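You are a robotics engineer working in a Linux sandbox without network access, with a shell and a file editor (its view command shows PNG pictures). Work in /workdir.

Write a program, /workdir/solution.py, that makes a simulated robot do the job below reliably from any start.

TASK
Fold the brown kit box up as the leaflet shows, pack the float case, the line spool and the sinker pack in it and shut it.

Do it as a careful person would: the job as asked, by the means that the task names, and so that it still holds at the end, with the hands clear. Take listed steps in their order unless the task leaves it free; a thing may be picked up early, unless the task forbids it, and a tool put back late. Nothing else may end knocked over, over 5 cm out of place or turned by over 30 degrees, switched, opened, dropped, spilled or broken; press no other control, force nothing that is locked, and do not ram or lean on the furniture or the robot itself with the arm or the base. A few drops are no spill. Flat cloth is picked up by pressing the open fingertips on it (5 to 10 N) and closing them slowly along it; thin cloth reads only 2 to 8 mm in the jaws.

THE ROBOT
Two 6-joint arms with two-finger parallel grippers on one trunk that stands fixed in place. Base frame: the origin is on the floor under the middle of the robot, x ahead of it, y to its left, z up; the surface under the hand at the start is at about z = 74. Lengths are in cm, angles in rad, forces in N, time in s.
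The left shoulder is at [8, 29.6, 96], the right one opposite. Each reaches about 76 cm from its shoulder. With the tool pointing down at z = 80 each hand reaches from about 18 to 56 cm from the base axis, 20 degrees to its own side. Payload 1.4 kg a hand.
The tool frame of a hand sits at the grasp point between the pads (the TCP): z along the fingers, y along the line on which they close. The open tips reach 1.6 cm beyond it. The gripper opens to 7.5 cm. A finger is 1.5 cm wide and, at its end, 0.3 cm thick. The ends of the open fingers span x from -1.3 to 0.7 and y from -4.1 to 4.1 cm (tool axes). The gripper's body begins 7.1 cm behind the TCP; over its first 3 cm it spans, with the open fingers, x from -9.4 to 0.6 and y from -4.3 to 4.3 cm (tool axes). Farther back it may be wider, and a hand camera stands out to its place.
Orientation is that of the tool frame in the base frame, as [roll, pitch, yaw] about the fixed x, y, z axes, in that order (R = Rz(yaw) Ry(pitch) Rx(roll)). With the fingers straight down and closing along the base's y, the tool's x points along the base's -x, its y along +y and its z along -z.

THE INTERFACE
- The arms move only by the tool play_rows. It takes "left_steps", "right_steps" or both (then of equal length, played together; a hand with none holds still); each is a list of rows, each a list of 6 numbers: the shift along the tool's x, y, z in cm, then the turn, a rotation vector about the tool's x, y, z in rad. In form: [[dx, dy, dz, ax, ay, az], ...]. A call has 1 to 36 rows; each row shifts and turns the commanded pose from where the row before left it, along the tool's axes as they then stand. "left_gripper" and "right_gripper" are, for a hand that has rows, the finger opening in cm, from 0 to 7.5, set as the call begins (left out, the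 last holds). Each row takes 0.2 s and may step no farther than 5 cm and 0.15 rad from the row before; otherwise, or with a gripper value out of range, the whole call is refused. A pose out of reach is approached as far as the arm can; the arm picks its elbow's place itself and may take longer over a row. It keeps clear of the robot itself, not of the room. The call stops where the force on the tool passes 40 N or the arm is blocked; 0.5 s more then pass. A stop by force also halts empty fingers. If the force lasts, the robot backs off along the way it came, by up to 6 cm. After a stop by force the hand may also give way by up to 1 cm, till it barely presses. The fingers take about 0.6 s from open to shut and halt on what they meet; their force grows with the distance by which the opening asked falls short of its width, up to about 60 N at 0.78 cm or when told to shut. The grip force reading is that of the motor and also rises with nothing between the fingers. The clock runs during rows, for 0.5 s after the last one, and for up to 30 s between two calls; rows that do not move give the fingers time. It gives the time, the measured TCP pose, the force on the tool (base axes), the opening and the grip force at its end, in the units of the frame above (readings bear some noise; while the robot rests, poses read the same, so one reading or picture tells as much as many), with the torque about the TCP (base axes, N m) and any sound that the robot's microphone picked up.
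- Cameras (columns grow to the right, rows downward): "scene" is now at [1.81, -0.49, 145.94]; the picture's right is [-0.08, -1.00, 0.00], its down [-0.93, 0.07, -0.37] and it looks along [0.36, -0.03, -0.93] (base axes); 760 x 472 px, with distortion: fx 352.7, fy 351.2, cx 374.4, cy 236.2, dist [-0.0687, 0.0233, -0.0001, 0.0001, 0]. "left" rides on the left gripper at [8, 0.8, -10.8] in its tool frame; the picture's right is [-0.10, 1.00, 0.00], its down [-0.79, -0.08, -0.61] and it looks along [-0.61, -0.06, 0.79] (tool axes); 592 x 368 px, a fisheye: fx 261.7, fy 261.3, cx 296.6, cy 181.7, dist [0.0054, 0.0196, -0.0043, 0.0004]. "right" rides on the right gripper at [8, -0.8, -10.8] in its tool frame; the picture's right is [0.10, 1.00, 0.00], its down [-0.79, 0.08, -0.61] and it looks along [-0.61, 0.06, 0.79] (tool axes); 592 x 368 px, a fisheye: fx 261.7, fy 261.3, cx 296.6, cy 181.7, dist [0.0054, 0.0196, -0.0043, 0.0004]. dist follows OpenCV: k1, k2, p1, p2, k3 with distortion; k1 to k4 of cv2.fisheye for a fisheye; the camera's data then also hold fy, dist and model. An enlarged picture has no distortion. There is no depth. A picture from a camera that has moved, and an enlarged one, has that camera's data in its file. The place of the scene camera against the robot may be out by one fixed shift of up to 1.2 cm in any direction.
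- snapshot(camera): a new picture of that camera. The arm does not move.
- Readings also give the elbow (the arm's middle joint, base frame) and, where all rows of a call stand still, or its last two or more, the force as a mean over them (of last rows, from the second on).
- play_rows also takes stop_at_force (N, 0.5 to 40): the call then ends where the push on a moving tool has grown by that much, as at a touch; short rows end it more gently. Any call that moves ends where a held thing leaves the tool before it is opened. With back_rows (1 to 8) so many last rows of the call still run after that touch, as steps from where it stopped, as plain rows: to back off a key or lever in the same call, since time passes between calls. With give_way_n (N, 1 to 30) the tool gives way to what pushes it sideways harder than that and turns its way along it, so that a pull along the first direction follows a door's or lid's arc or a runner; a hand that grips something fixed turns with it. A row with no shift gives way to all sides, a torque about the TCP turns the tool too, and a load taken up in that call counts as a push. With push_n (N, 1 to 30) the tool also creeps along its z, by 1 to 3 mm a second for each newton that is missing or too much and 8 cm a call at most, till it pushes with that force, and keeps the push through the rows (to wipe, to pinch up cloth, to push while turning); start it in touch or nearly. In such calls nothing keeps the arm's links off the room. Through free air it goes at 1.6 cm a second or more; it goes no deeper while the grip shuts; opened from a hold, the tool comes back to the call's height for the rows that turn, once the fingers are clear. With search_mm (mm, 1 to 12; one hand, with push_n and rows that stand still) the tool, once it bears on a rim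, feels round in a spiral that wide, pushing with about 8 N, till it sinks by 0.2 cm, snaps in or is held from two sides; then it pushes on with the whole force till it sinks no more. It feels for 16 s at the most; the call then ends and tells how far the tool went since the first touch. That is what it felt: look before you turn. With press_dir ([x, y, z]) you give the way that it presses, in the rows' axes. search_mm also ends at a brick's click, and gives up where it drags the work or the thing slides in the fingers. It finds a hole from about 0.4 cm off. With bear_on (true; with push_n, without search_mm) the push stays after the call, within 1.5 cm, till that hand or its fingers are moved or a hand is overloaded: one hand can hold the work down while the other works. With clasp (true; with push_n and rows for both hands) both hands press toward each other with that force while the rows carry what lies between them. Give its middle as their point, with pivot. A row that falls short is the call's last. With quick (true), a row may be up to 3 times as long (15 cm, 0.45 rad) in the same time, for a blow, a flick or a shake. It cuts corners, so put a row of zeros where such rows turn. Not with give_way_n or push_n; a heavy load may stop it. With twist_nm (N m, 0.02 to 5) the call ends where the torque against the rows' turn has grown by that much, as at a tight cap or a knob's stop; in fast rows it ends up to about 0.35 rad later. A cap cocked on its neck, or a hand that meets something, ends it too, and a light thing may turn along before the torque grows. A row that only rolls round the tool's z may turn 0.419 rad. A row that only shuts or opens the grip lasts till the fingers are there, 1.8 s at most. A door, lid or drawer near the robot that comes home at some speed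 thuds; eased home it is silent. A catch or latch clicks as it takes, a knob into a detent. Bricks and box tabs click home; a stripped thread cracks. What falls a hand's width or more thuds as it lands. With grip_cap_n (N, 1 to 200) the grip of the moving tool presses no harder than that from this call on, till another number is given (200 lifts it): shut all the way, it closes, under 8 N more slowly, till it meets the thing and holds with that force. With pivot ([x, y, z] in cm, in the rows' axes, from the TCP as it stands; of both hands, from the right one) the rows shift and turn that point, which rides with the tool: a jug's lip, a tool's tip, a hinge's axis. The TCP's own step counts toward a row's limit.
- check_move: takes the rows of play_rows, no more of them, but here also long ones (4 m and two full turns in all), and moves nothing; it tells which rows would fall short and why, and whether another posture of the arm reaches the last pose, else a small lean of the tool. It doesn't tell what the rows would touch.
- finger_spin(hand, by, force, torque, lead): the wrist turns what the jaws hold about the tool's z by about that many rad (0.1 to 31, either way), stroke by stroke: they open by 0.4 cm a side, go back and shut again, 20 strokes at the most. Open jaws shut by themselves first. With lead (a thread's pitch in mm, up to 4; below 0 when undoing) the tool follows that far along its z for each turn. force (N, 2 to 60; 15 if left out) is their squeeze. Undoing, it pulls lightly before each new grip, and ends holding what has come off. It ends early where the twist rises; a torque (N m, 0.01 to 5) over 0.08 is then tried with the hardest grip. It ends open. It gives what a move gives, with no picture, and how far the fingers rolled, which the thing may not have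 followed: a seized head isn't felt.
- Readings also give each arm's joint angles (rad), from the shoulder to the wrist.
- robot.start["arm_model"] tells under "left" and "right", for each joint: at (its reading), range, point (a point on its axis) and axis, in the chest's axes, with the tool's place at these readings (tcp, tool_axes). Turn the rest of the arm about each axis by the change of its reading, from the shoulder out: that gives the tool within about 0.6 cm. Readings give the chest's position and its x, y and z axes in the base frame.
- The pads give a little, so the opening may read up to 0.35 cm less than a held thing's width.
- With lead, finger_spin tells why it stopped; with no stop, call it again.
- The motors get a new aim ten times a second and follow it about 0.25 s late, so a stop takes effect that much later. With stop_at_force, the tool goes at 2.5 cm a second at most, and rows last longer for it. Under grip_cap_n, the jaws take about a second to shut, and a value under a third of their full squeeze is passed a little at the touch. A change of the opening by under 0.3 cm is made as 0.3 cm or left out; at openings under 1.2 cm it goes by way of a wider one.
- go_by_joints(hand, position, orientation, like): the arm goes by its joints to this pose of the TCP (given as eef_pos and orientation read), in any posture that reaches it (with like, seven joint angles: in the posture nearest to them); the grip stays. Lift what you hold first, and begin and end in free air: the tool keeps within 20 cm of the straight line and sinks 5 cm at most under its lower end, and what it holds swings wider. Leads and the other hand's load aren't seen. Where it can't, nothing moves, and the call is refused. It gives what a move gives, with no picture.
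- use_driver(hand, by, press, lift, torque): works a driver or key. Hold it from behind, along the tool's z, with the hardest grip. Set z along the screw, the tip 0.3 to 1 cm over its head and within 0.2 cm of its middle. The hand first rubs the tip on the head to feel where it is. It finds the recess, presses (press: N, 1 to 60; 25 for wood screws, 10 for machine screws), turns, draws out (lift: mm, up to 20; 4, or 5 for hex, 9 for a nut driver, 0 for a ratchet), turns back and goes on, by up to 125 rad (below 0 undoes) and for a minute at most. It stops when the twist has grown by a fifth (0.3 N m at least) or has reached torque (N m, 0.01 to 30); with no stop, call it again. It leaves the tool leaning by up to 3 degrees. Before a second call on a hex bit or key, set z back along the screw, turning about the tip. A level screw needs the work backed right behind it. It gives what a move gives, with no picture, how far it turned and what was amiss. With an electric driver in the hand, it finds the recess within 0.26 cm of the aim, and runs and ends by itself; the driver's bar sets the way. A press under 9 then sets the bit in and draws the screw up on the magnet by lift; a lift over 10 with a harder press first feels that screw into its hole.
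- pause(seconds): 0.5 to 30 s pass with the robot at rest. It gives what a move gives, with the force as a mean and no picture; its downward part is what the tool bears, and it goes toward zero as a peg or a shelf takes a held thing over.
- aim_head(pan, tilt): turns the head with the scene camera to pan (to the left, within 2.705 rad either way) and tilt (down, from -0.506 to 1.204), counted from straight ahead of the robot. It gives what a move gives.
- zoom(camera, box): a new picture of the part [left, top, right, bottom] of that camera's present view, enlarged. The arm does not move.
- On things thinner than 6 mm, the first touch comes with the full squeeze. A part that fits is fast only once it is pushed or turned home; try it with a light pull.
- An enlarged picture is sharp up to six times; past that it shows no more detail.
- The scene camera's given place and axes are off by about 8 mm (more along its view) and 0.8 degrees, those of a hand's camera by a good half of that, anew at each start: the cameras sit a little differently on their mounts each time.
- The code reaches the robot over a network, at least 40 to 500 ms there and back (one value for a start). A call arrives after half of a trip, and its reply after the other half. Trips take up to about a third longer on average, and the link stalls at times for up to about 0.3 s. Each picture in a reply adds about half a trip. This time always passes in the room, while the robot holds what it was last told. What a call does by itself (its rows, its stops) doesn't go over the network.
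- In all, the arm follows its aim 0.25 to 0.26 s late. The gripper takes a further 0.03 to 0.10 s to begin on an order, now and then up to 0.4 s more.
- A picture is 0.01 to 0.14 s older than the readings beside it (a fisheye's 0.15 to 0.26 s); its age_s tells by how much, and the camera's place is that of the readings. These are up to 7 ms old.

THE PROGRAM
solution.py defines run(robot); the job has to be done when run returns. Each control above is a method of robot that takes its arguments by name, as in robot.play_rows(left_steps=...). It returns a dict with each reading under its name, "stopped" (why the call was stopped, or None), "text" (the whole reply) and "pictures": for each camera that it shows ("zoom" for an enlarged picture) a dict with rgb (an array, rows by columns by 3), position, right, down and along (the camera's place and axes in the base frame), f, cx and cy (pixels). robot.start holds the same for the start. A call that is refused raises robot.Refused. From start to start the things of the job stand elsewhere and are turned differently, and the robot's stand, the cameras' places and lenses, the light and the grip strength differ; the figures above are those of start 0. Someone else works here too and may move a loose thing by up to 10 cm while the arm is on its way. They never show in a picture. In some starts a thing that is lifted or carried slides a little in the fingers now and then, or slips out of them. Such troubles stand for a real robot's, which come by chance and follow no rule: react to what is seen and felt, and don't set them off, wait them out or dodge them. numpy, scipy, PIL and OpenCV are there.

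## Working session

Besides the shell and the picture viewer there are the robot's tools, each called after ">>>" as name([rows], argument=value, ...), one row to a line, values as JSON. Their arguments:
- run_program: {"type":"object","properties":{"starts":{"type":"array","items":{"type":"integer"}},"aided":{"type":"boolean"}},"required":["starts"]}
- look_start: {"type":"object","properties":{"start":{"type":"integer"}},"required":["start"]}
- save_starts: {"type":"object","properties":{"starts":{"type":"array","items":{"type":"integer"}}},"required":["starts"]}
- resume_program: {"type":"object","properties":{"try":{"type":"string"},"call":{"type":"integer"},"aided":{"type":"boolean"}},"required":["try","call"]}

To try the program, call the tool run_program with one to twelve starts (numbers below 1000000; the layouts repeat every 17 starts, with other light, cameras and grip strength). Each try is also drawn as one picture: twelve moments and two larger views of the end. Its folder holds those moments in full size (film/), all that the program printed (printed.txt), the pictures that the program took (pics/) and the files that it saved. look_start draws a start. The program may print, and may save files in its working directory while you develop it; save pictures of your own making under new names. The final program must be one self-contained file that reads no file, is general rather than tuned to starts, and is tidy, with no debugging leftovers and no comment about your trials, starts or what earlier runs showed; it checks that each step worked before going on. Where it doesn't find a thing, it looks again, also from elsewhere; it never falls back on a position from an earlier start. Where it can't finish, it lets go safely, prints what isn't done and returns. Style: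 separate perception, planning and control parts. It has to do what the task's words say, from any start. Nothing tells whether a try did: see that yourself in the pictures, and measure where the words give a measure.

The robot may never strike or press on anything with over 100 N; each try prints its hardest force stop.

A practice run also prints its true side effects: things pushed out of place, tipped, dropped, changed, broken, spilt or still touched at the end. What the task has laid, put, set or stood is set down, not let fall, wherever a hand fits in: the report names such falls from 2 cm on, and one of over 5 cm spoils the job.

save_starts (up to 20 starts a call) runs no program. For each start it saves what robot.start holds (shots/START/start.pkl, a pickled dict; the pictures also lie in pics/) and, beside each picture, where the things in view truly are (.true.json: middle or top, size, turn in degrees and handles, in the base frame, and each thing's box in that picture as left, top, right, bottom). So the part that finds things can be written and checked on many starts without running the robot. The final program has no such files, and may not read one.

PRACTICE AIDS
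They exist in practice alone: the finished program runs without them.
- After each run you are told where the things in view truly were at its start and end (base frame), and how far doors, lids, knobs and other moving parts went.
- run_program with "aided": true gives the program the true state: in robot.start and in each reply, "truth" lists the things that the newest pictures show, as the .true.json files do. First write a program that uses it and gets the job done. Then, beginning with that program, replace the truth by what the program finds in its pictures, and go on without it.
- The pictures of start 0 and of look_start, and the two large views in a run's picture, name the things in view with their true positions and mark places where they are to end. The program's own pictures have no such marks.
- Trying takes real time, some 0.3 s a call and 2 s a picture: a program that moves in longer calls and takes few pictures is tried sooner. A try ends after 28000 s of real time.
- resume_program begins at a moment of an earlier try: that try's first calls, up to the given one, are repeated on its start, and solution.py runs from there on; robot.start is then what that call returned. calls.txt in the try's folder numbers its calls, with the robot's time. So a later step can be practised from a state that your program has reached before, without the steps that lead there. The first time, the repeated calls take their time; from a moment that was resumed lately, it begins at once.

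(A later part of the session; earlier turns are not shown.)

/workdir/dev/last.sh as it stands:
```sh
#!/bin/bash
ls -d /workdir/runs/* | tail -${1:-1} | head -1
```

```bash
cd /workdir; D=$(dev/last.sh); cut -c1-150 $D/log.txt
```

```text
  way side+ 0.00 panel=side+ hand=right along=-4 lean=-5 facing=-1
#1 2s l[26.2 -38.1 24.4] F[0 -0 -0] w7.5/0  B[42.4 -0.3]169
#2 5s r[10.7 3.3 3.8] F[1 -1 -0] w7.5/0 
  fit right [-0.0 -0.3 0.3] [0.5 -0.3 -4.4] 131
#4 6s r[11.0 2.8 1.7] F[0 -0 -0] w7.5/0 
#5 7s r[10.8 3.0 0.6] F[0 -0 -8] w7.5/0 c4.1 
#6 9s r[10.4 3.4 0.4] F[-3 -1 -4] w7.5/0 c4.4  B[42.8 -0.4]168
#7 10s r[11.1 3.2 0.0] F[6 -0 -22] w7.4/0 c3.7 
#8 11s r[11.0 3.2 0.0] F[3 0 -22] w7.4/0 c1.3 
#9 12s r[11.0 3.2 0.0] F[-1 -2 -21] w7.3/11 c-3.7 
#10 19s r[9.4 3.5 1.5] F[-3 -3 -21] w5.9/0 c-3.2  B[42.8 -0.4]169
#11 20s r[10.4 3.2 2.1] F[2 1 -15] w7.4/0 c-3.5 
#12 22s r[11.2 3.2 -0.1] F[5 1 -22] w7.4/0 c2.2  B[42.7 -0.4]169
#13 23s r[11.2 3.0 0.0] F[1 -0 -22] w7.2/5 c-1.7 
#14 24s r[11.2 3.0 0.0] F[1 -0 -22] w7.0/12 c-3.4 
#15 30s r[9.5 3.5 1.5] F[-4 -2 -22] w5.6/0 c-3.4  B[42.6 -0.3]169
#16 32s r[10.6 3.3 2.1] F[2 1 -15] w7.4/0 c-3.8 
#17 33s r[11.5 3.2 -0.1] F[2 2 -22] w7.5/0 c0.1 
#18 34s r[11.2 3.1 0.0] F[1 -0 -22] w7.2/2 c-2.9  B[42.5 -0.3]169
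#19 35s r[11.1 3.1 0.0] F[-0 -1 -22] w7.0/10 c-3.0 
#20 42s r[9.5 3.4 1.5] F[-5 -2 -22] w5.4/0 c-3.0 
#21 43s r[10.7 3.2 2.2] F[0 0 -14] w7.4/0 c-3.8 
#22 44s r[11.6 3.1 -0.1] F[1 1 -24] w7.5/0 c-2.0 
#23 45s r[11.2 3.2 0.0] F[0 0 -22] w7.2/2 c-3.1  B[42.4 -0.2]169
#24 46s r[11.2 3.1 0.0] F[1 1 -22] w6.9/5 c-2.5  B[42.3 -0.2]169
#25 47s r[11.1 3.1 0.0] F[-1 0 -22] w6.8/12 c-3.2 
#26 54s r[9.6 3.4 1.5] F[-3 -1 -21] w5.5/0 c-3.0 
#27 56s r[10.7 3.3 2.2] F[-1 -0 -13] w7.4/0 c-4.3 
#28 57s r[11.5 3.1 0.1] F[-1 2 -23] w7.5/0 c-3.9 
#29 58s r[11.6 3.0 0.2] F[3 1 -17] w7.4/0 c3.9 
#30 60s r[11.3 3.2 0.5] F[-2 -2 -12] w7.5/0 c-4.1 
#31 61s r[10.3 3.2 0.3] F[-1 2 -22] w5.3/0 c-2.9  B[42.1 -0.1]169
#32 63s r[9.4 3.1 0.2] F[0 -1 -22] w2.9/0 c-1.4  B[41.9 -0.1]169
#33 65s r[7.3 3.4 0.2] F[-1 -1 -21] w0.0/0 c-0.3  B[41.8 0.0]169
#34 66s r[7.3 3.4 0.1] F[-0 2 -21] w0.0/0 c-0.1 
#35 67s r[7.3 3.5 0.1] F[-1 1 -20] w0.0/0 c-0.1 
#36 68s r[9.5 3.2 0.5] F[-1 2 -9] w4.1/0 c-1.9 
#37 70s r[8.5 3.3 8.8] F[-1 -1 1] w4.1/0  B[41.9 -0.1]169
  way side wall 0.00 side=1 hand=left v=3 lean=0 facing=-1
#38 74s r[9.2 44.6 24.3] F[0 1 -1] w4.1/0 
#39 78s l[8.7 3.0 8.3] F[-2 1 -0] w4.5/0 
  fit left [-0.2 0.3 0.6] [-0.5 0.5 1.6] 139
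#41 79s l[8.6 3.0 3.6] F[-1 -0 -2] w4.5/0 
#42 83s l[8.8 3.0 3.4] F[1 -0 1] w0.0/0 
#43 84s l[14.2 3.5 3.3] F[2 -2 -1] w0.0/0 
#44 85s l[14.3 3.5 3.3] F[1 -0 0] w4.5/0 
#45 86s l[14.2 3.4 9.6] F[0 0 0] w4.5/0 
  way side- 0.44 panel=side- hand=right along=4 lean=20 facing=1
#46 91s l[25.5 -38.1 24.5] F[0 1 -1] w4.5/0 
#47 96s r[-10.8 3.6 3.4] F[1 1 0] w7.5/0 
  fit right [0.2 0.6 0.2] [-0.5 0.7 -3.5] 172
#49 97s r[-10.8 3.4 1.7] F[-3 -2 -0] w7.5/0 
#50 98s r[-10.3 3.8 0.7] F[-3 -2 -6] w7.5/0 c-5.0 
#51 100s r[-9.8 3.7 0.5] F[0 -3 -4] w7.5/0 c-5.5 
#52 101s r[-10.4 4.1 -0.0] F[-9 -3 -23] w7.4/0 c-4.6 
#53 102s r[-10.3 4.1 0.0] F[-4 0 -22] w7.4/0 c-4.0 
#54 103s r[-10.3 4.2 -0.1] F[1 1 -22] w7.4/0 c2.8 
#55 104s r[-10.0 4.2 -0.1] F[3 1 -22] w7.1/0 c4.0  B[42.0 -0.1]169
#56 105s r[-10.1 4.2 -0.0] F[-2 -1 -21] w6.8/2 c0.1 
#57 106s r[-9.8 4.1 -0.1] F[3 1 -22] w6.7/8 c3.8  B[42.1 -0.1]169
#58 113s r[-8.9 4.0 1.2] F[4 0 -21] w5.5/5 c3.7 s-=37
#59 114s r[-10.4 4.0 2.1] F[2 0 -11] w7.4/0 c3.2 s-=13 B[42.0 -0.1]169
#60 116s r[-11.2 4.2 -0.0] F[-1 -0 -22] w7.5/0 c3.6 
#61 117s r[-11.1 4.1 -0.0] F[-3 -1 -22] w7.2/1 c-0.2 
#62 118s r[-10.9 4.1 -0.1] F[2 1 -22] w6.9/0 c3.7  B[42.1 -0.1]169
#63 119s r[-10.7 4.0 0.0] F[2 0 -22] w6.6/0 c3.4 
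#64 120s r[-10.6 4.0 0.0] F[-1 0 -21] w6.4/5 c1.5  B[42.2 -0.1]169
#65 120s r[-10.4 3.9 -0.1] F[2 2 -22] w6.0/0 c3.0  B[42.2 -0.2]169
#66 122s r[-10.1 4.0 -0.0] F[2 1 -22] w5.6/0 c3.0  B[42.3 -0.2]169
#67 122s r[-10.2 4.0 -0.0] F[2 1 -22] w5.5/11 c2.7 
#68 130s r[-9.3 4.1 1.1] F[6 1 -19] w4.7/11 c3.2 s-=48 B[42.2 -0.1]169
#69 131s r[-11.0 3.9 2.2] F[2 1 -11] w7.4/0 c2.8 s-=19 B[41.7 -0.1]169
#70 132s r[-11.8 3.9 0.6] F[-1 -1 -14] w7.5/0 c3.1 
#71 134s r[-10.8 4.1 0.2] F[3 0 -20] w5.8/0 c3.3  B[41.8 -0.1]169
#72 134s r[-10.3 4.1 0.2] F[2 1 -21] w4.8/14 c2.8  B[41.9 -0.1]169
#73 137s r[-9.6 4.1 0.8] F[2 0 -20] w4.7/14 c2.8 s-=38
#74 138s r[-11.3 4.0 1.6] F[3 -1 -11] w7.4/0 c3.3 s-=20
#75 140s r[-11.8 3.9 0.7] F[-0 -1 -13] w7.5/0 c3.1 s-=19 B[41.8 -0.1]169
#76 141s r[-10.8 4.0 0.4] F[0 -0 -22] w5.5/0 c2.6 s-=18 B[41.9 -0.1]169
#77 142s r[-10.5 3.8 0.3] F[1 0 -21] w4.8/11 c2.4  B[42.0 -0.1]168
#78 144s r[-9.7 4.0 0.8] F[3 1 -20] w4.7/13 c3.1 s-=36
#79 145s r[-11.4 3.7 1.6] F[1 -0 -12] w7.4/0 c3.4 s-=20 B[41.8 -0.1]168
#80 147s r[-11.8 3.7 0.6] F[-0 -3 -14] w7.5/0 c3.4 s-=19
#81 148s r[-10.8 3.8 0.4] F[1 -0 -23] w5.5/0 c2.9  B[41.9 -0.1]168
#82 149s r[-10.5 3.9 0.3] F[0 -0 -22] w4.8/11 c2.1 s-=18
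#83 151s r[-9.7 4.0 0.8] F[4 1 -21] w4.7/16 c3.0 s-=36
#84 152s r[-11.5 3.9 1.6] F[2 0 -14] w7.4/0 c3.9 s-=20 B[41.9 0.0]168
#85 154s r[-11.8 3.8 0.7] F[-0 -1 -14] w7.5/0 c3.1 s-=18
#86 156s r[-10.5 3.9 0.3] F[1 0 -21] w4.9/0 c2.6 s-=17 B[42.0 0.0]168
#87 156s r[-10.4 3.9 0.3] F[1 -0 -22] w4.8/10 c2.4  B[42.0 -0.1]168
#88 159s r[-9.7 4.0 0.8] F[5 2 -18] w4.7/13 c3.8 s-=35 B[42.0 0.0]168
#89 161s r[-11.0 3.6 1.3] F[1 -3 -9] w3.1/13 c2.5 s-=24 B[41.1 0.1]169
#90 163s r[-11.8 3.3 9.0] F[-1 -1 1] w2.9/0 s-=21 B[38.7 0.4]168
#91 167s r[5.2 44.6 24.1] F[1 0 -1] w2.9/0 
END s-=21 B[38.7 0.4]168
```

```bash
cd /workdir; ls; ls src dev; wc -l src/* dev/*.py; cat src/a_geom.py src/b_box.py
```

```text
dev
pics
runs
shots
solution.py
src
start0
tmp
dev:
b.sh
dbg.py
e1.py
e2.py
e3.py
e4.py
e5.py
e6.py
e7.py
e8.py
e9.py
kin0.py
last.sh
lib0.py
mont.py
start0.py
t1.py
t2.py
t3.py
t4.py
t5.py
t6.py
t7.py
t8.py
util.py
vis0.py
x1.py
x2.py

src:
a_geom.py
b_box.py
c_vision.py
d_kin.py
e_arm.py
f_ops.py
   80 src/a_geom.py
   74 src/b_box.py
  127 src/c_vision.py
   67 src/d_kin.py
   91 src/e_arm.py
  217 src/f_ops.py
   57 dev/dbg.py
   38 dev/e1.py
   23 dev/e2.py
   27 dev/e3.py
   30 dev/e4.py
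   33 dev/e5.py
   12 dev/e6.py
   23 dev/e7.py
   33 dev/e8.py
   30 dev/e9.py
   28 dev/kin0.py
   79 dev/lib0.py
   11 dev/mont.py
    1 dev/start0.py
   20 dev/t1.py
   18 dev/t2.py
   11 dev/t3.py
   15 dev/t4.py
    8 dev/t5.py
   14 dev/t6.py
    7 dev/t7.py
    6 dev/t8.py
   26 dev/util.py
   53 dev/vis0.py
    7 dev/x1.py
   34 dev/x2.py
 1300 total
import itertools

import cv2
import numpy as np
from scipy.ndimage import map_coordinates
from scipy.optimize import least_squares
from scipy.spatial.transform import Rotation

# ======================================================================================
# Geometry helpers.  A pose is a pair (position, rotation matrix); lengths are in cm.
# ======================================================================================

HANDS = ("left", "right")
UP = np.array([0.0, 0.0, 1.0])
TABLE_Z = 74.0


class Trouble(Exception):
    """A step could not be done or did not have its effect."""


def other(hand):
    return "right" if hand == "left" else "left"


def vec(*values):
    return np.array(values, float)


def unit(v):
    return np.asarray(v, float) / np.linalg.norm(v)


def sind(degrees):
    return np.sin(np.radians(degrees))


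def cosd(degrees):
    return np.cos(np.radians(degrees))


def rot(w):
    """Rotation matrix of a rotation vector."""
    return cv2.Rodrigues(np.asarray(w, float))[0]


def turn(axis, degrees):
    return rot(unit(axis) * np.radians(degrees))


def rotvec(R):
    return Rotation.from_matrix(R).as_rotvec()


def frame(z, x):
    """Rotation whose z axis is `z` and whose x axis is as near to `x` as can be."""
    z = unit(z)
    x = unit(np.asarray(x, float) - z * (z @ x))
    return np.column_stack([x, np.cross(z, x), z])


def straight(a, b, step=3.0, angle=0.12, rows=1):
    """Evenly spaced poses from `a` (left out) to `b`."""
    w = rotvec(a[1].T @ b[1])
    n = max(rows, int(np.ceil(max(np.linalg.norm(b[0] - a[0]) / step, np.linalg.norm(w) / angle))))
    return [(a[0] + (b[0] - a[0]) * i / n, a[1] @ rot(w * i / n)) for i in range(1, n + 1)]


def tool_at(point, R, on_tool=(0.0, 0.0, 1.6)):
    """Tool pose that brings the tool's point `on_tool` (default: the fingertips) to `point`."""
    return np.asarray(point, float) - R @ np.asarray(on_tool, float), R


def shifted(pose, by):
    return pose[0] + by, pose[1]


def backed(pose, distance):
    return pose[0] - distance * pose[1][:, 2], pose[1]


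# ======================================================================================
# The kit box.  Its frame: origin on the table under the base's middle, v toward the lid,
# u across, z up.  Panels are given as they lie in the flat blank; angles are in degrees.
# ======================================================================================

CARD = 0.3


def _panels():
    """name -> (parent, a point of the crease, direction away from the crease, outline)."""
    def mirrored(half):
        return half + [(-u, v) for u, v in half[::-1]]

    table = {
        "base": (None, (0, 0), (0, 1), mirrored([(8.65, -8.15), (8.65, 8.15)])),
        "front": ("base", (0, -8.15), (0, -1), mirrored([(8.8, -13.25), (8.8, -8.15)])),
        "top": ("front", (0, -13.25), (0, -1), mirrored([(8.4, -13.93), (8.4, -13.25)])),
        "inner": ("top", (0, -13.93), (0, -1), mirrored(
            [(3.05, -18.93), (3.15, -19.22), (6.4, -19.22), (6.5, -18.93), (8.1, -18.93), (8.4, -13.93)])),
        "back": ("base", (0, 8.15), (0, 1), mirrored([(8.65, 8.15), (8.65, 13.26)])),
        "lid": ("back", (0, 13.26), (0, 1), mirrored([(8.3, 13.26), (8.3, 28.55)])),
        "flap": ("lid", (0, 28.55), (0, 1), mirrored([(7.75, 28.55), (6.6, 33.0)])),
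    }
    wall = [(8.65, -7.9), (13.77, -7.9), (13.77, 7.9), (8.65, 7.9)]
    ear = [(8.97, 7.82), (13.6, 7.82), (13.6, 11.8), (12.65, 13.8), (8.97, 13.8)]
    wing = [(8.2, 13.95), (9.3, 14.15), (10.2, 14.75), (11.4, 16.4), (12.55, 18.75), (12.55, 26.35), (8.2, 28.0)]
    for s, tag in ((1, "+"), (-1, "-")):
        table["side" + tag] = ("base", (8.65 * s, 0), (s, 0), [(s * u, v) for u, v in wall])
        table["wing" + tag] = ("lid", (8.2 * s, 22), (s, 0), [(s * u, v) for u, v in wing])
        for e, end in ((-1, "front"), (1, "back")):
            table[f"{end} ear{tag}"] = ("side" + tag, (11.3 * s, 7.82 * e), (0, e), [(s * u, e * v) for u, v in ear])
    return {name: (parent, vec(*at, CARD / 2), vec(*out, 0), np.array(outline, float))
            for name, (parent, at, out, outline) in table.items()}


PANELS = _panels()
CREASES = [name for name in PANELS if name != "base"]


class Box:
    """Pose of the base and angles of all creases."""

    def __init__(self, origin, R, angles=None):
        self.origin, self.R = np.asarray(origin, float), R
        self.angles = dict(angles or dict.fromkeys(CREASES, 0.0))

    @classmethod
    def on_table(cls, x, y, yaw, angles=None):
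        return cls((x, y, TABLE_Z), turn(UP, yaw), angles)

    @property
    def yaw(self):
        return np.degrees(np.arctan2(self.R[1, 0], self.R[0, 0]))

    def point(self, *uvz):
        return self.origin + self.R @ vec(*uvz)

    def way(self, *uvz):
        return self.R @ vec(*uvz)

    def local(self, points):
        return (points - self.origin) @ self.R

    def placements(self):
        """name -> (shift, rotation) that takes a panel from the flat blank to where it is."""
        placed = {"base": (self.origin, self.R)}
        for name in CREASES:
            parent, at, out, _ = PANELS[name]
            t, R = placed[parent]
            folded = R @ rot(vec(out[1], -out[0], 0) * np.radians(self.angles[name]))
            placed[name] = (t + R @ at - folded @ at, folded)
        return placed
```

```bash
cd /workdir; cat src/e_arm.py src/f_ops.py
```

```text
# ======================================================================================
# Control: the arms
# ======================================================================================

class Stopped(Trouble):
    """A move ended early or fell short."""


class Arms:
    """Keeps each hand's commanded pose, and turns absolute poses into rows."""

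    def __init__(self, robot):
        self.robot, self.reply = robot, robot.start
        self.kinematics = {h: Kinematics(robot.start, h) for h in HANDS}
        self.command = {h: self.pose(h) for h in HANDS}

    def pose(self, hand):
        return (np.array(self.reply[hand + "_eef_pos"], float),
                Rotation.from_euler("xyz", self.reply[hand + "_orientation"]).as_matrix())

    def tip(self, hand, on_tool=(0.0, 0.0, 1.6)):
        p, R = self.pose(hand)
        return p + R @ on_tool

    def force(self, hand):
        return np.array(self.reply[hand + "_ft_force"], float)

    def opening(self, hand):
        return self.reply[hand + "_gripper_width"]

    def squeeze(self, hand):
        return self.reply[hand + "_finger_force"]

    def load_centre(self, hand):
        """Where, along the tool's y, the fingertips bear their load."""
        R = self.pose(hand)[1]
        force = R.T @ self.force(hand)
        moment = R.T @ self.reply[hand + "_moment"] * 100 - np.cross((0, 0, 1.6), force)
        return moment[0] / min(force[2], -2.0)

    def rows(self, hand, poses):
        rows, (p, R) = [], self.command[hand]
        for q, Q in poses:
            rows.append([*map(float, R.T @ (q - p)), *map(float, rotvec(R.T @ Q))])
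            p, R = q, Q
        return rows

    def follow(self, hand, poses, grip=None, **options):
        """Go through the poses; raises Stopped where the arm did not."""
        path, last = [], self.command[hand]
        for pose in poses:
            path += straight(last, pose, 4.5, 0.14)
            last = pose
        if grip is not None:
            options[hand + "_gripper"] = float(np.clip(grip, 0, 7.5))
        for i in range(0, len(path), 36):
            part = path[i:i + 36]
            self.reply = self.robot.play_rows(**{hand + "_steps": self.rows(hand, part)}, **options)
            self.command[hand] = part[-1]
            short = [key for key in self.reply if key.startswith(hand + " hand out of reach")]
            if self.reply["stopped"] or short:
                self.command[hand] = self.pose(hand)
                raise Stopped(f"{hand} hand: {self.reply['stopped'] or 'out of reach'}")

    def go(self, hand, pose, rows=1, step=3.0, **options):
        self.follow(hand, straight(self.command[hand], pose, step, rows=rows), **options)

    def hold_still(self, hand, rows=2, **options):
        self.follow(hand, [self.command[hand]] * rows, **options)

    def sweep(self, hand, a, b):
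        """Poses from `a` to `b` along which the joints turn evenly and the tool does not sag."""
        kin = self.kinematics[hand]
        qa, qb = kin.solve(a)[0], kin.solve(b)[0]
        n = max(2, int(np.ceil(max(abs(qb - qa).max() / 0.11, np.linalg.norm(b[0] - a[0]) / 4))))
        poses = []
        for s in np.arange(1, n) / n:
            p, R = kin.pose(qa + (qb - qa) * s)
            p[2] = max(p[2], min(a[0][2], b[0][2]))
            poses.append((p, R))
        return poses + [b]

    def travel(self, hand, pose, height=12.0, **options):
        """Go to a pose by way of free air, with the tool `height` above the table on the way."""
        def raised(T):
            return shifted(T, UP * max(0.0, TABLE_Z + height - T[0][2]))

        a, b = raised(self.command[hand]), raised(pose)
        self.follow(hand, [a] + self.sweep(hand, a, b) + straight(b, pose, 3.0), **options)


# ======================================================================================
# Planning: ways to place a hand
# ======================================================================================

PLATE_X, PLATE_Z = 16.8, 88.5
HAND_CORNERS = np.array([(x, y, z) for x in (-9.4, 0.6) for y in (-4.3, 4.3) for z in (-7.1, -12.0)]
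                        + [(x, y, z) for x in (6.0, 10.5) for y in (-3.0, 3.0) for z in (-9.0, -13.5)])


def cramp(arms, hand, poses):
    """How hard a run of poses is for an arm: 0 is easy, above 1 is not to be tried."""
    worst = 0.0
    for pose in poses:
        corners = pose[0] + HAND_CORNERS @ pose[1].T
        plate = np.maximum(corners[:, 0] - PLATE_X, abs(corners[:, 2] - PLATE_Z) - 4).min()
        worst = max(worst, 1 - arms.kinematics[hand].solve(pose)[1] / 0.25, 1.3 - plate / 3)
    return worst


def best_way(arms, ways, what):
    """The easiest of several ways; each has `hand`, `cost` and `poses()`."""
    rated = [(cramp(arms, w.hand, w.poses()), w) for w in ways]
    rated = sorted((r for r in rated if r[0] < 0.95), key=lambda r: r[0] + r[1].cost)
    if not rated:
        raise Trouble(f"no way to reach the {what}")
    print('  way', what, f'{rated[0][0]:.2f}', *[f'{k}={v}' for k, v in vars(rated[0][1]).items() if isinstance(v, (int, str))])
    return rated[0][1]


class Straddle:
    """Open jaws across a crease: the anchor finger stands inside it, the lifter outside the panel."""

    ANCHOR, LIFTER = -1, 1

    def __init__(self, arms, box, panel, hand, along, lean, facing):
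        self.kin, self.box, self.panel, self.hand = arms.kinematics[hand], box, panel, hand
        self.along, self.lean, self.facing = along, lean, facing
        _, at, out, outline = PANELS[panel]
        self.length = np.median(np.sort((outline - at[:2]) @ out[:2])[-2:]) - (0.29 if panel == "inner" else 0)
        self.length += 0.68 if panel == "inner" else 0
        self.wide = min(7.5, self.length + 2.5)
        self.cost = abs(lean) / 40 + abs(along) / 40

    def axes(self):
        _, at, out, _ = PANELS[self.panel]
        crease = PANELS["top"][1] if self.panel == "inner" else at
        out, up = self.box.way(*out), self.box.way(*UP)
        return self.box.point(*crease[:2], 0) + self.along * np.cross(out, up), out, np.cross(out, up), up

    def on_tool(self, finger, opening):
        corner = 0.05 + 0.5 * np.clip(self.lean * self.facing / 4, -1, 1)
        return corner, -finger * self.facing * opening / 2, 1.6

    def pose(self, finger, reach, height, tilt, opening, inward=0.0, down=0.0):
        """Command that has a fingertip `reach` outside the crease, pushing with the given forces."""
        crease, out, axis, up = self.axes()
        R = turn(axis, tilt) @ frame(-up * cosd(self.lean) - axis * sind(self.lean), axis * self.facing)
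        point = crease + reach * out + height * up
        return self.kin.pushing(tool_at(point, R, self.on_tool(finger, opening)), -inward * out - down * up, point)

    def measure(self, arms, finger):
        crease, out, _, up = self.axes()
        tip = arms.tip(self.hand, self.on_tool(finger, arms.opening(self.hand))) - crease
        return tip @ out, tip @ up

    def poses(self):
        return [self.pose(self.LIFTER, self.length + 0.7, h, -6, self.wide) for h in (6, 0)] + [
            self.pose(self.ANCHOR, -2.2, 0.3, t, 6.5, down=f) for t in (-4, 30) for f in (0, 22)]


class Pinch:
    """Jaws on the two faces of an upright side wall."""

    def __init__(self, box, side, hand, v, lean, facing):
        self.box, self.side, self.hand, self.v, self.lean, self.facing = box, side, hand, v, lean, facing
        self.cost = abs(lean) / 80 + abs(v - 3) / 40
        self.goal = box

    def pose(self, box, height=2.6):
        R = frame(box.way(0, -sind(self.lean), -cosd(self.lean)), box.way(0, self.facing, 0))
        return tool_at(box.point(8.65 * self.side, self.v, height), R)

    def poses(self):
        return [self.pose(b, h) for b in (self.box, self.goal) for h in (2.6, 9)]


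# ======================================================================================
# Control: the steps of the job
# ======================================================================================

def park(arms, hand):
    s = 1 if hand == "left" else -1
    pose = vec(24, 42 * s, 100), frame(vec(0, 0, -1), vec(-1, 0, 0))
    if np.linalg.norm(arms.command[hand][0] - pose[0]) > 2:
        arms.travel(hand, pose, 16)


class Lever:
    """Folds a panel that lies flat, with one hand: the anchor finger pins the blank to the table,
    while the lifter bites the panel's cut edge and the hand tilts about the anchor."""

    PRESS = 23

    def __init__(self, arms, way):
        self.arms, self.way, self.hand = arms, way, way.hand
        self.anchor = self.height = self.inside = self.tilt = None

    def standing(self, tilt, opening, inward=0, down=PRESS):
        self.tilt = tilt
        return self.way.pose(Straddle.ANCHOR, self.anchor, self.height, tilt, opening, inward, down)

    def land(self):
        """Set the lifter on the table, slide it against the edge, and bear down."""
        arms, way, hand = self.arms, self.way, self.hand

        def lifter(beyond, height, *force):
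            return way.pose(way.LIFTER, way.length + beyond, height, -6, way.wide, *force)

        arms.follow(hand, [lifter(0.8, 1.6), lifter(0.8, 0.8)])
        arms.go(hand, lifter(0.8, -0.3, 1, 5), rows=3)
        floor = way.measure(arms, way.LIFTER)[1]
        arms.go(hand, lifter(-1.0, floor, 3, 5), rows=5)
        self.anchor, self.height = way.measure(arms, way.ANCHOR)[0] + 0.6, floor + CARD
        arms.go(hand, self.standing(-5, way.wide), rows=4)

    def bite(self):
        """Shift the load onto the anchor and close on the edge, keeping the lifter on the table."""
        arms, hand = self.arms, self.hand
        asked = arms.opening(hand)
        for _ in range(12):
            centre, gripping = arms.load_centre(hand) * self.way.facing, arms.squeeze(hand) >= 7
            if gripping and centre > 1.5:
                self.inside = arms.opening(hand) - self.way.length
                return self.inside > 0.3
            asked -= 0.31 * (centre > -2.5 and not gripping)
            tilt = self.tilt + (1.2 if centre < -2.5 else 0.6 if centre < 1.5 else -0.5 if centre > 3 else 0)
            arms.go(hand, self.standing(tilt, max(asked, arms.opening(hand) - 0.3)), rows=2, grip=asked, grip_cap_n=200)
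        return False

    def span(self, tilt, contact):
        """The opening at a tilt, while the edge sticks to the pad `contact` above the fingertip."""
        rise = min(contact + self.inside * sind(tilt), self.way.length)
        return self.inside * cosd(tilt) + np.sqrt(self.way.length ** 2 - rise ** 2)

    def lift(self, top):
        tilts = np.r_[np.arange(self.tilt + 0.8, 14, 0.8), np.linspace(15, top, int((top - 12) / 1.8))]
        self.arms.follow(self.hand, [self.standing(t, self.span(t, 0.1), min(3, 0.5 * i)) for i, t in enumerate(tilts)],
                         grip=self.span(top, 0.1) - 1.0, grip_cap_n=17)
        return self.arms.squeeze(self.hand) > 5

    def let_back(self, tilt):
        """Open, so that the panel springs back, and tilt back round its edge."""
        wide = self.way.wide
        self.arms.go(self.hand, self.standing(self.tilt - 3, wide, 0, 15), rows=3, grip=wide)
        self.arms.go(self.hand, self.standing(tilt, wide, 0, 15 if tilt > 0 else self.PRESS), rows=4)

    def fold_on(self, over):
        """Close on the raised panel and tilt again; True once it lies flat against the pad."""
        arms, hand = self.arms, self.hand
        arms.go(hand, self.standing(2, arms.opening(hand) - 1.5), rows=3, grip=0, grip_cap_n=14)
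        arms.hold_still(hand, 1, grip=0, grip_cap_n=14)
        contact = np.sqrt(max(self.way.length ** 2 - max(arms.opening(hand) - self.inside, 0) ** 2, 0))
        arms.follow(hand, [self.standing(t, self.span(t, contact)) for t in np.linspace(2, over, 9)[1:]],
                    grip=0, grip_cap_n=17)
        return arms.opening(hand) < self.inside + 1.5

    def finish(self, over):
        self.arms.go(self.hand, self.standing(over, min(self.arms.opening(self.hand), self.inside)), rows=2)
        self.arms.hold_still(self.hand, 1, grip=0, grip_cap_n=17)

    def leave(self, opening):
        arms, way = self.arms, self.way
        arms.go(self.hand, self.standing(0, opening, 0, 6), rows=6, grip=opening)
        arms.follow(self.hand, [way.pose(way.ANCHOR, self.anchor, h, 0, opening) for h in (0.8, 3, 6, 9)])


def fold_flat_panel(arms, box, panel, over, rounds=4):
    way = best_way(arms, [Straddle(arms, box, panel, *choice) for choice in itertools.product(
        HANDS, (-3, 0, 3) if "wing" in panel else (0,) if panel == "inner" else (-4, 0, 4), range(-20, 21, 5), (1, -1))], panel)
    hand, lever = way.hand, Lever(arms, way)
    park(arms, other(hand))
    arms.travel(hand, way.pose(way.LIFTER, way.length + 0.7, 3.0, -6, way.wide), grip=way.wide)
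    way.box = relook(arms, hand)
    lever.land()
    for _ in range(4):
        if not lever.bite():
            raise Trouble("no bite")
        if lever.lift(30):
            break
        lever.let_back(-4)
    for _ in range(rounds):
        lever.let_back(2)
        if lever.fold_on(over):
            lever.finish(over)
            break
    lever.leave(lever.inside + 2.5 if rounds else way.wide)


def move_box(arms, box, side, x, y, yaw):
    """Slide the box over the table by an upright side wall."""
    ways = [Pinch(box, side, *choice) for choice in itertools.product(HANDS, (-3, 0, 3), range(-30, 31, 10), (1, -1))]
    for way in ways:
        way.goal = Box.on_table(x, y, yaw)
    way = best_way(arms, ways, "side wall")
    hand = way.hand
    park(arms, other(hand))
    arms.travel(hand, way.pose(box, 8), grip=4.5)
    seen = relook(arms, hand)
    arms.go(hand, way.pose(seen))
    arms.hold_still(hand, 4, grip=0, grip_cap_n=15)
    D = way.goal.R @ box.R.T
    goal = Box(seen.origin + way.goal.origin - box.origin + 0.2 * UP, D @ seen.R)
    arms.go(hand, way.pose(goal), step=1.5)
    arms.hold_still(hand, 2, grip=4.5)
    arms.go(hand, way.pose(goal, 9))
```

```bash
cd /workdir; cat src/c_vision.py src/d_kin.py dev/dbg.py dev/x1.py dev/b.sh
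```

```text
# ======================================================================================
# Perception: cameras, and fitting the box model to a picture
# ======================================================================================

def project(camera, points):
    """Pixel coordinates of points in the base frame."""
    q = np.asarray(points, float) - camera["position"]
    x, y, z = q @ camera["right"], q @ camera["down"], q @ camera["along"]
    k = camera.get("dist")
    if camera.get("model") == "fisheye":
        r = np.hypot(x, y) + 1e-12
        t = np.arctan2(r, z)
        scale = t * np.polyval([*k[::-1], 1], t * t) / r
    else:
        scale = 1 / np.maximum(z, 1e-3)
        if camera.get("model") == "radial":
            scale = scale * np.polyval([k[4], k[1], k[0], 1], np.minimum((x * x + y * y) * scale ** 2, 2.5))
    return np.stack([camera["cx"] + camera["f"] * x * scale,
                     camera["cy"] + camera.get("fy", camera["f"]) * y * scale], -1)


def sample(image, uv):
    return map_coordinates(image, [uv[..., 1], uv[..., 0]], order=1, mode="nearest")


def _panel_solids():
    """Each panel as half-spaces: its two faces first, then the sides of its convex hull."""
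    solids = {}
    for name, (*_, outline) in PANELS.items():
        hull = cv2.convexHull(outline.astype(np.float32))[:, 0].astype(float)
        side = np.roll(hull, -1, 0) - hull
        out = np.column_stack([side[:, 1], -side[:, 0], 0 * side[:, 0]]) / np.linalg.norm(side, axis=1)[:, None]
        solids[name] = (np.vstack([UP, -UP, out]), np.r_[CARD, 0, (out[:, :2] * hull).sum(1)])
    return solids


def _panel_rims(spacing=0.5):
    """Points along the rims of both faces of each panel: panel's number, point, direction."""
    rows = []
    for i, (*_, outline) in enumerate(PANELS.values()):
        for a, b in zip(outline, np.roll(outline, -1, 0)):
            length = np.linalg.norm(b - a)
            if length > 0.9:
                rows += [(i, *(a + (b - a) * t / length), z, *((b - a) / length), 0)
                         for t in np.linspace(0.3, length - 0.3, int(length / spacing)) for z in (0, CARD)]
    rows = np.array(rows)
    return rows[:, 0].astype(int), rows[:, 1:4], rows[:, 4:]


SOLIDS = _panel_solids()
RIM_PANEL, RIM_POINT, RIM_WAY = _panel_rims()


def cast(box, eye, targets):
    """First hit of the rays from `eye` through `targets`: panel (-1: none), face, ray parameter."""
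    panel, face, depth = np.full(len(targets), -1), np.zeros(len(targets), int), np.full(len(targets), np.inf)
    for i, (name, (t, R)) in enumerate(box.placements().items()):
        normals, offsets = SOLIDS[name]
        rate = (targets - eye) @ (R @ normals.T) + 1e-12
        reach = (offsets - normals @ (R.T @ (eye - t))) / rate
        entering = np.where(rate < 0, reach, -np.inf)
        enter, leave = entering.max(1), np.where(rate > 0, reach, np.inf).min(1)
        hit = (enter < leave) & (enter > 0) & (enter < depth)
        panel[hit], face[hit], depth[hit] = i, np.minimum(entering.argmax(1), 2)[hit], enter[hit]
    return panel, face, depth


def rim_points(box, which=slice(None), flat=RIM_POINT):
    shifts, turns = (np.array(x)[RIM_PANEL[which]] for x in zip(*box.placements().values()))
    return shifts + np.einsum("nij,nj->ni", turns, flat[which])


def silhouette(box, camera):
    """Rim points that stand against the background: their numbers, pixels and outward normals."""
    eye, points = camera["position"], rim_points(box)
    across = np.cross(rim_points(box, flat=RIM_POINT + RIM_WAY) - points, points - eye)
    across /= np.linalg.norm(across, axis=1)[:, None] + 1e-9
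    one, two = (cast(box, eye, points + s * 0.04 * across)[0] for s in (1, -1))
    across *= np.where(one < 0, 1, -1)[:, None]
    keep = np.flatnonzero(((one < 0) != (two < 0)) & (cast(box, eye, points + 0.35 * across)[0] < 0))
    uv = project(camera, points[keep])
    way = project(camera, rim_points(box, keep, RIM_POINT + 0.05 * RIM_WAY)) - uv
    normal = way[:, ::-1] * (1, -1) / (np.linalg.norm(way, axis=1)[:, None] + 1e-9)
    normal *= np.sign((normal * (project(camera, points[keep] + 0.05 * across[keep]) - uv)).sum(1))[:, None]
    height, width = camera["rgb"].shape[:2]
    inside = (uv > 4).all(1) & (uv < (width - 5, height - 5)).all(1)
    return keep[inside], uv[inside], normal[inside]


def fit_box(camera, box, spread=None, shift=1.0, tilt=0.1, reaches=(40, 20, 10, 5, 3, 3)):
    """Fit the box to a picture, in the frame in which that picture's camera is given."""
    spread = spread or {}
    rgb = camera["rgb"].astype(np.float32)
    redness = cv2.GaussianBlur(rgb[..., 0] - rgb[..., 1], (0, 0), 0.8)
    light = cv2.GaussianBlur(rgb.sum(2), (0, 0), 0.8) + 20
    pivot = camera["position"] + camera["along"] * np.linalg.norm(box.origin - camera["position"])
    sigma = np.r_[[shift] * 3, [tilt] * 3, list(spread.values())]

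    def moved(x):
        R = rot(x[3:6])
        angles = dict(box.angles, **{name: box.angles[name] + d for name, d in zip(spread, x[6:])})
        return Box(pivot + R @ (box.origin - pivot) + x[:3], R @ box.R, angles)

    x = np.zeros(len(sigma))
    for reach in reaches:
        which, uv, normal = silhouette(moved(x), camera)
        steps = np.arange(-reach - 2, reach + 2.01, 0.5)
        line = uv[:, None] + steps[None, :, None] * normal[:, None]
        red = sample(redness, line)
        hue = red / sample(light, line)
        drop = red[:, 2:-6] - red[:, 6:-2]
        score = np.where((hue[:, :-8] > 0.025) & (hue[:, 8:] < -0.02), drop, 0) * np.exp(-0.5 * (steps[4:-4] / reach) ** 2)
        i, k = np.arange(len(uv)), np.clip(score.argmax(1), 1, score.shape[1] - 2)
        a, b, c = drop[i, k - 1], drop[i, k], drop[i, k + 1]
        offset = steps[4:-4][k] + 0.25 * np.clip((a - c) / (a - 2 * b + c - 1e-6), -1, 1)
        good = score.max(1) > 6
        which, seen, normal = which[good], (uv + offset[:, None] * normal)[good], normal[good]
        noise = max(0.5, reach / 6)

        def misfit(x):
            return np.r_[((project(camera, rim_points(moved(x), which)) - seen) * normal).sum(1) / noise, x / sigma]

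        result = least_squares(misfit, x, x_scale=sigma, loss="soft_l1" if reach > 8 else "cauchy", max_nfev=12)
        x = result.x
    return moved(x), int((abs(result.fun[:len(which)]) < 2).sum())


# ======================================================================================
# Planning: kinematics
# ======================================================================================

class Kinematics:
    """One arm: a base joint, three parallel pitch joints, a wrist yaw and a roll."""

    JOINTS = [0, 1, 3, 4, 5, 6]
    STIFFNESS = vec(80, 80, 80, 10, 10, 10) * 100     # N cm / rad

    def __init__(self, start, hand):
        model, chest = start["arm_model"][hand], np.array(start["chest axes"]).T
        origin = np.array(start["chest position"])
        self.limits = np.array(model["range"])[self.JOINTS]
        self.points = np.array(model["point"])[self.JOINTS] @ chest.T + origin
        self.axes = np.array([unit(chest @ a) for a in np.array(model["axis"])[self.JOINTS]])
        self.tool = (chest @ model["tcp"] + origin,
                     Rotation.from_matrix(chest @ np.array(model["tool_axes"]).T).as_matrix())
        self.tool, self.points, self.axes = self.chain(-np.array(model["at"])[self.JOINTS])
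        self.wrist = self.points[4] + self.axes[4] * (self.axes[4] @ (self.points[5] - self.points[4]))

    def chain(self, q):
        """Tool pose, and a point and the direction of each joint's axis."""
        R, t, points, axes = np.eye(3), np.zeros(3), np.zeros((6, 3)), np.zeros((6, 3))
        for i in range(6):
            points[i], axes[i] = R @ self.points[i] + t, R @ self.axes[i]
            step = rot(axes[i] * q[i])
            R, t = step @ R, step @ (t - points[i]) + points[i]
        return (R @ self.tool[0] + t, R @ self.tool[1]), points, axes

    def pose(self, q):
        return self.chain(q)[0]

    def solve(self, pose):
        """Elbow-up joint angles of a tool pose, and their least distance from a limit (rad)."""
        D = pose[1] @ self.tool[1].T
        wrist = pose[0] + D @ (self.wrist - self.tool[0]) - self.points[0]
        ahead = unit(np.cross(self.axes[1], UP))
        F = np.column_stack([ahead, np.cross(UP, ahead), UP])
        x, y, z = wrist @ F
        heading = np.arctan2(y, x)
        M = rot(-UP * heading) @ F.T @ D @ F
        s = np.sign(self.axes[4] @ ahead)
        yaw = np.arccos(np.clip(M[1, 1], -1, 1))
        pitch, roll = np.arctan2(s * M[0, 1], s * M[2, 1]), np.arctan2(s * M[1, 0], -s * M[1, 2])
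        shoulder, elbow, joint, centre = [complex(*((p - self.points[0]) @ F)[[2, 0]])
                                          for p in (*self.points[1:4], self.wrist)]
        upper, fore = elbow - shoulder, joint - elbow
        span = complex(z, np.hypot(x, y)) - (centre - joint) * np.exp(1j * pitch) - shoulder
        cosine = (abs(span) ** 2 - abs(upper) ** 2 - abs(fore) ** 2) / (2 * abs(upper) * abs(fore))
        bend = np.arccos(np.clip(cosine, -1, 1))
        q2 = bend - np.angle(fore / upper)
        q1 = np.angle(span / (upper + fore * np.exp(1j * q2)))
        q = vec(heading * np.sign(self.axes[0] @ UP), q1, q2, pitch - q1 - q2, yaw, roll)
        q = (q + np.pi) % (2 * np.pi) - np.pi
        room = min((q - self.limits[:, 0]).min(), (self.limits[:, 1] - q).min())
        return q, min(room, 2 * (0.97 - cosine))

    def pushing(self, pose, force, at=None):
        """The command under which the soft arm stands at `pose` and exerts `force` at `at`."""
        q, _ = self.solve(pose)
        rest, points, axes = self.chain(q)
        at = pose[0] + 1.6 * pose[1][:, 2] if at is None else at
        bent = self.pose(q + np.cross(axes, at - points) @ force / self.STIFFNESS)
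        return pose[0] + bent[0] - rest[0], bent[1] @ rest[1].T @ pose[1]


# ---- development only
import builtins, pickle
np.set_printoptions(precision=2, suppress=True, linewidth=200)
_log=open('log.txt','w')
def print(*a,**k):
    builtins.print(*a,file=_log,**k); _log.flush()
def fmt(v,n=1): return '['+' '.join(f'{x:.{n}f}' for x in v)+']'
TRUE={'right side':'side+','left side':'side-','right front ear':'front ear+','left front ear':'front ear-','right back ear':'back ear+','left back ear':'back ear-',
 'front wall':'front','wall top':'top','inner wall':'inner','back wall':'back','lid':'lid','lid flap':'flap','right lid wing':'wing+','left lid wing':'wing-'}
ABBR={'side+':'s+','side-':'s-','front ear+':'fe+','front ear-':'fe-','back ear+':'be+','back ear-':'be-','front':'F','top':'T','inner':'I','back':'B','lid':'L','flap':'fl','wing+':'w+','wing-':'w-'}
class Truth:
    def __init__(s): s.box=Box.on_table(0,0,0); s.tilt=0; s.items={}; s.shown={}
    def take(s,r):
        for t in r.get('truth',[]):
            n=t['name'].replace('brown kit box ','')
            if n in TRUE: s.box.angles[TRUE[n]]=t['now']
            elif n=='brown kit box': s.box=Box.on_table(*t['centre'][:2],t['yaw'],s.box.angles); s.tilt=t['tilt']; s.z=t['centre'][2]
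            else: s.items[n]=t
    def text(s,full=False):
        o=' '.join(f'{ABBR[k]}={v:.0f}' for k,v in s.box.angles.items() if (full and abs(v)>0.5) or abs(v-s.shown.get(k,0))>0.9)
        s.shown.update({k:v for k,v in s.box.angles.items() if abs(v-s.shown.get(k,0))>0.9})
        b=f' B{fmt(s.box.origin[:2])}{s.box.yaw%360:.0f}'+(f'/{s.tilt:.0f}' if s.tilt else '')
        if b!=s.shown.get('b') or full: o+=b
        s.shown['b']=b; return o
truth=Truth()
class Spy:
    """wraps the robot: logs each call"""
    def __init__(s,robot):
        s.r=robot; s.start=dict(robot.start); s.Refused=robot.Refused; s.n=0; s.quiet=False; truth.take(s.start)
        if 'arm_model' not in s.start: s.start.update({k:START0[k] for k in ('arm_model','chest axes','chest position')})
    def __getattr__(s,name):
        def call(**k):
            r=getattr(s.r,name)(**k); s.n+=1; truth.take(r)
            if name=='play_rows' and not s.quiet:
                o=f"#{s.n} {r['clock']:.0f}s"
                for h in HANDS:
                    if h+'_steps' in k:
                        R=Rotation.from_euler('xyz',r[h+'_orientation']).as_matrix(); b=truth.box
                        o+=f" {h[0]}{fmt(b.local(np.array(r[h+'_eef_pos'])+1.6*R[:,2]))} F{fmt(-b.R.T@r[h+'_ft_force'],0)} w{r[h+'_gripper_width']:.1f}/{r[h+'_finger_force']:.0f}"
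                        F=R.T@r[h+'_ft_force']
                        if F[2]<-4: o+=f" c{(R.T@r[h+'_moment']*100-np.cross((0,0,1.6),F))[0]/F[2]:.1f}"
                ex=[l[:90] for l in r['text'].split('\n') if not l.startswith(('left_','right_','chest','head','clock','left joints','right joints','stops so','truth'))]
                print(o,truth.text(),*ex)
            return r
        return call
def relook(A,h,box=None):
    c=A.robot.snapshot(camera=h)['pictures'][h]; t=truth.box
    b,n=fit_box(c,t); print('  fit',h,fmt(b.origin-t.origin),fmt(np.degrees(rotvec(b.R@t.R.T))),n); return b
def peek(A,h):
    A.robot.zoom(camera=h,box=[170,110,410,210])
def run(robot):
    A=Arms(Spy(robot))
    try: job(A)
    except Exception:
        import traceback; print(traceback.format_exc()[-700:])
    print('END',truth.text(True))
def survey(A):
    A.robot.zoom(camera='scene',box=[190,90,570,330])
def job(A):
    fold_flat_panel(A,truth.box,'side+',20)
    move_box(A,truth.box,1,36,2,180)
    fold_flat_panel(A,truth.box,'side-',20)
    park(A,'left'); park(A,'right'); survey(A)
#!/bin/bash
cd /workdir; cat src/[a-f]*.py dev/start0.py dev/dbg.py "$@" > solution.py; python3 -c "import ast;ast.parse(open('solution.py').read())"
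```

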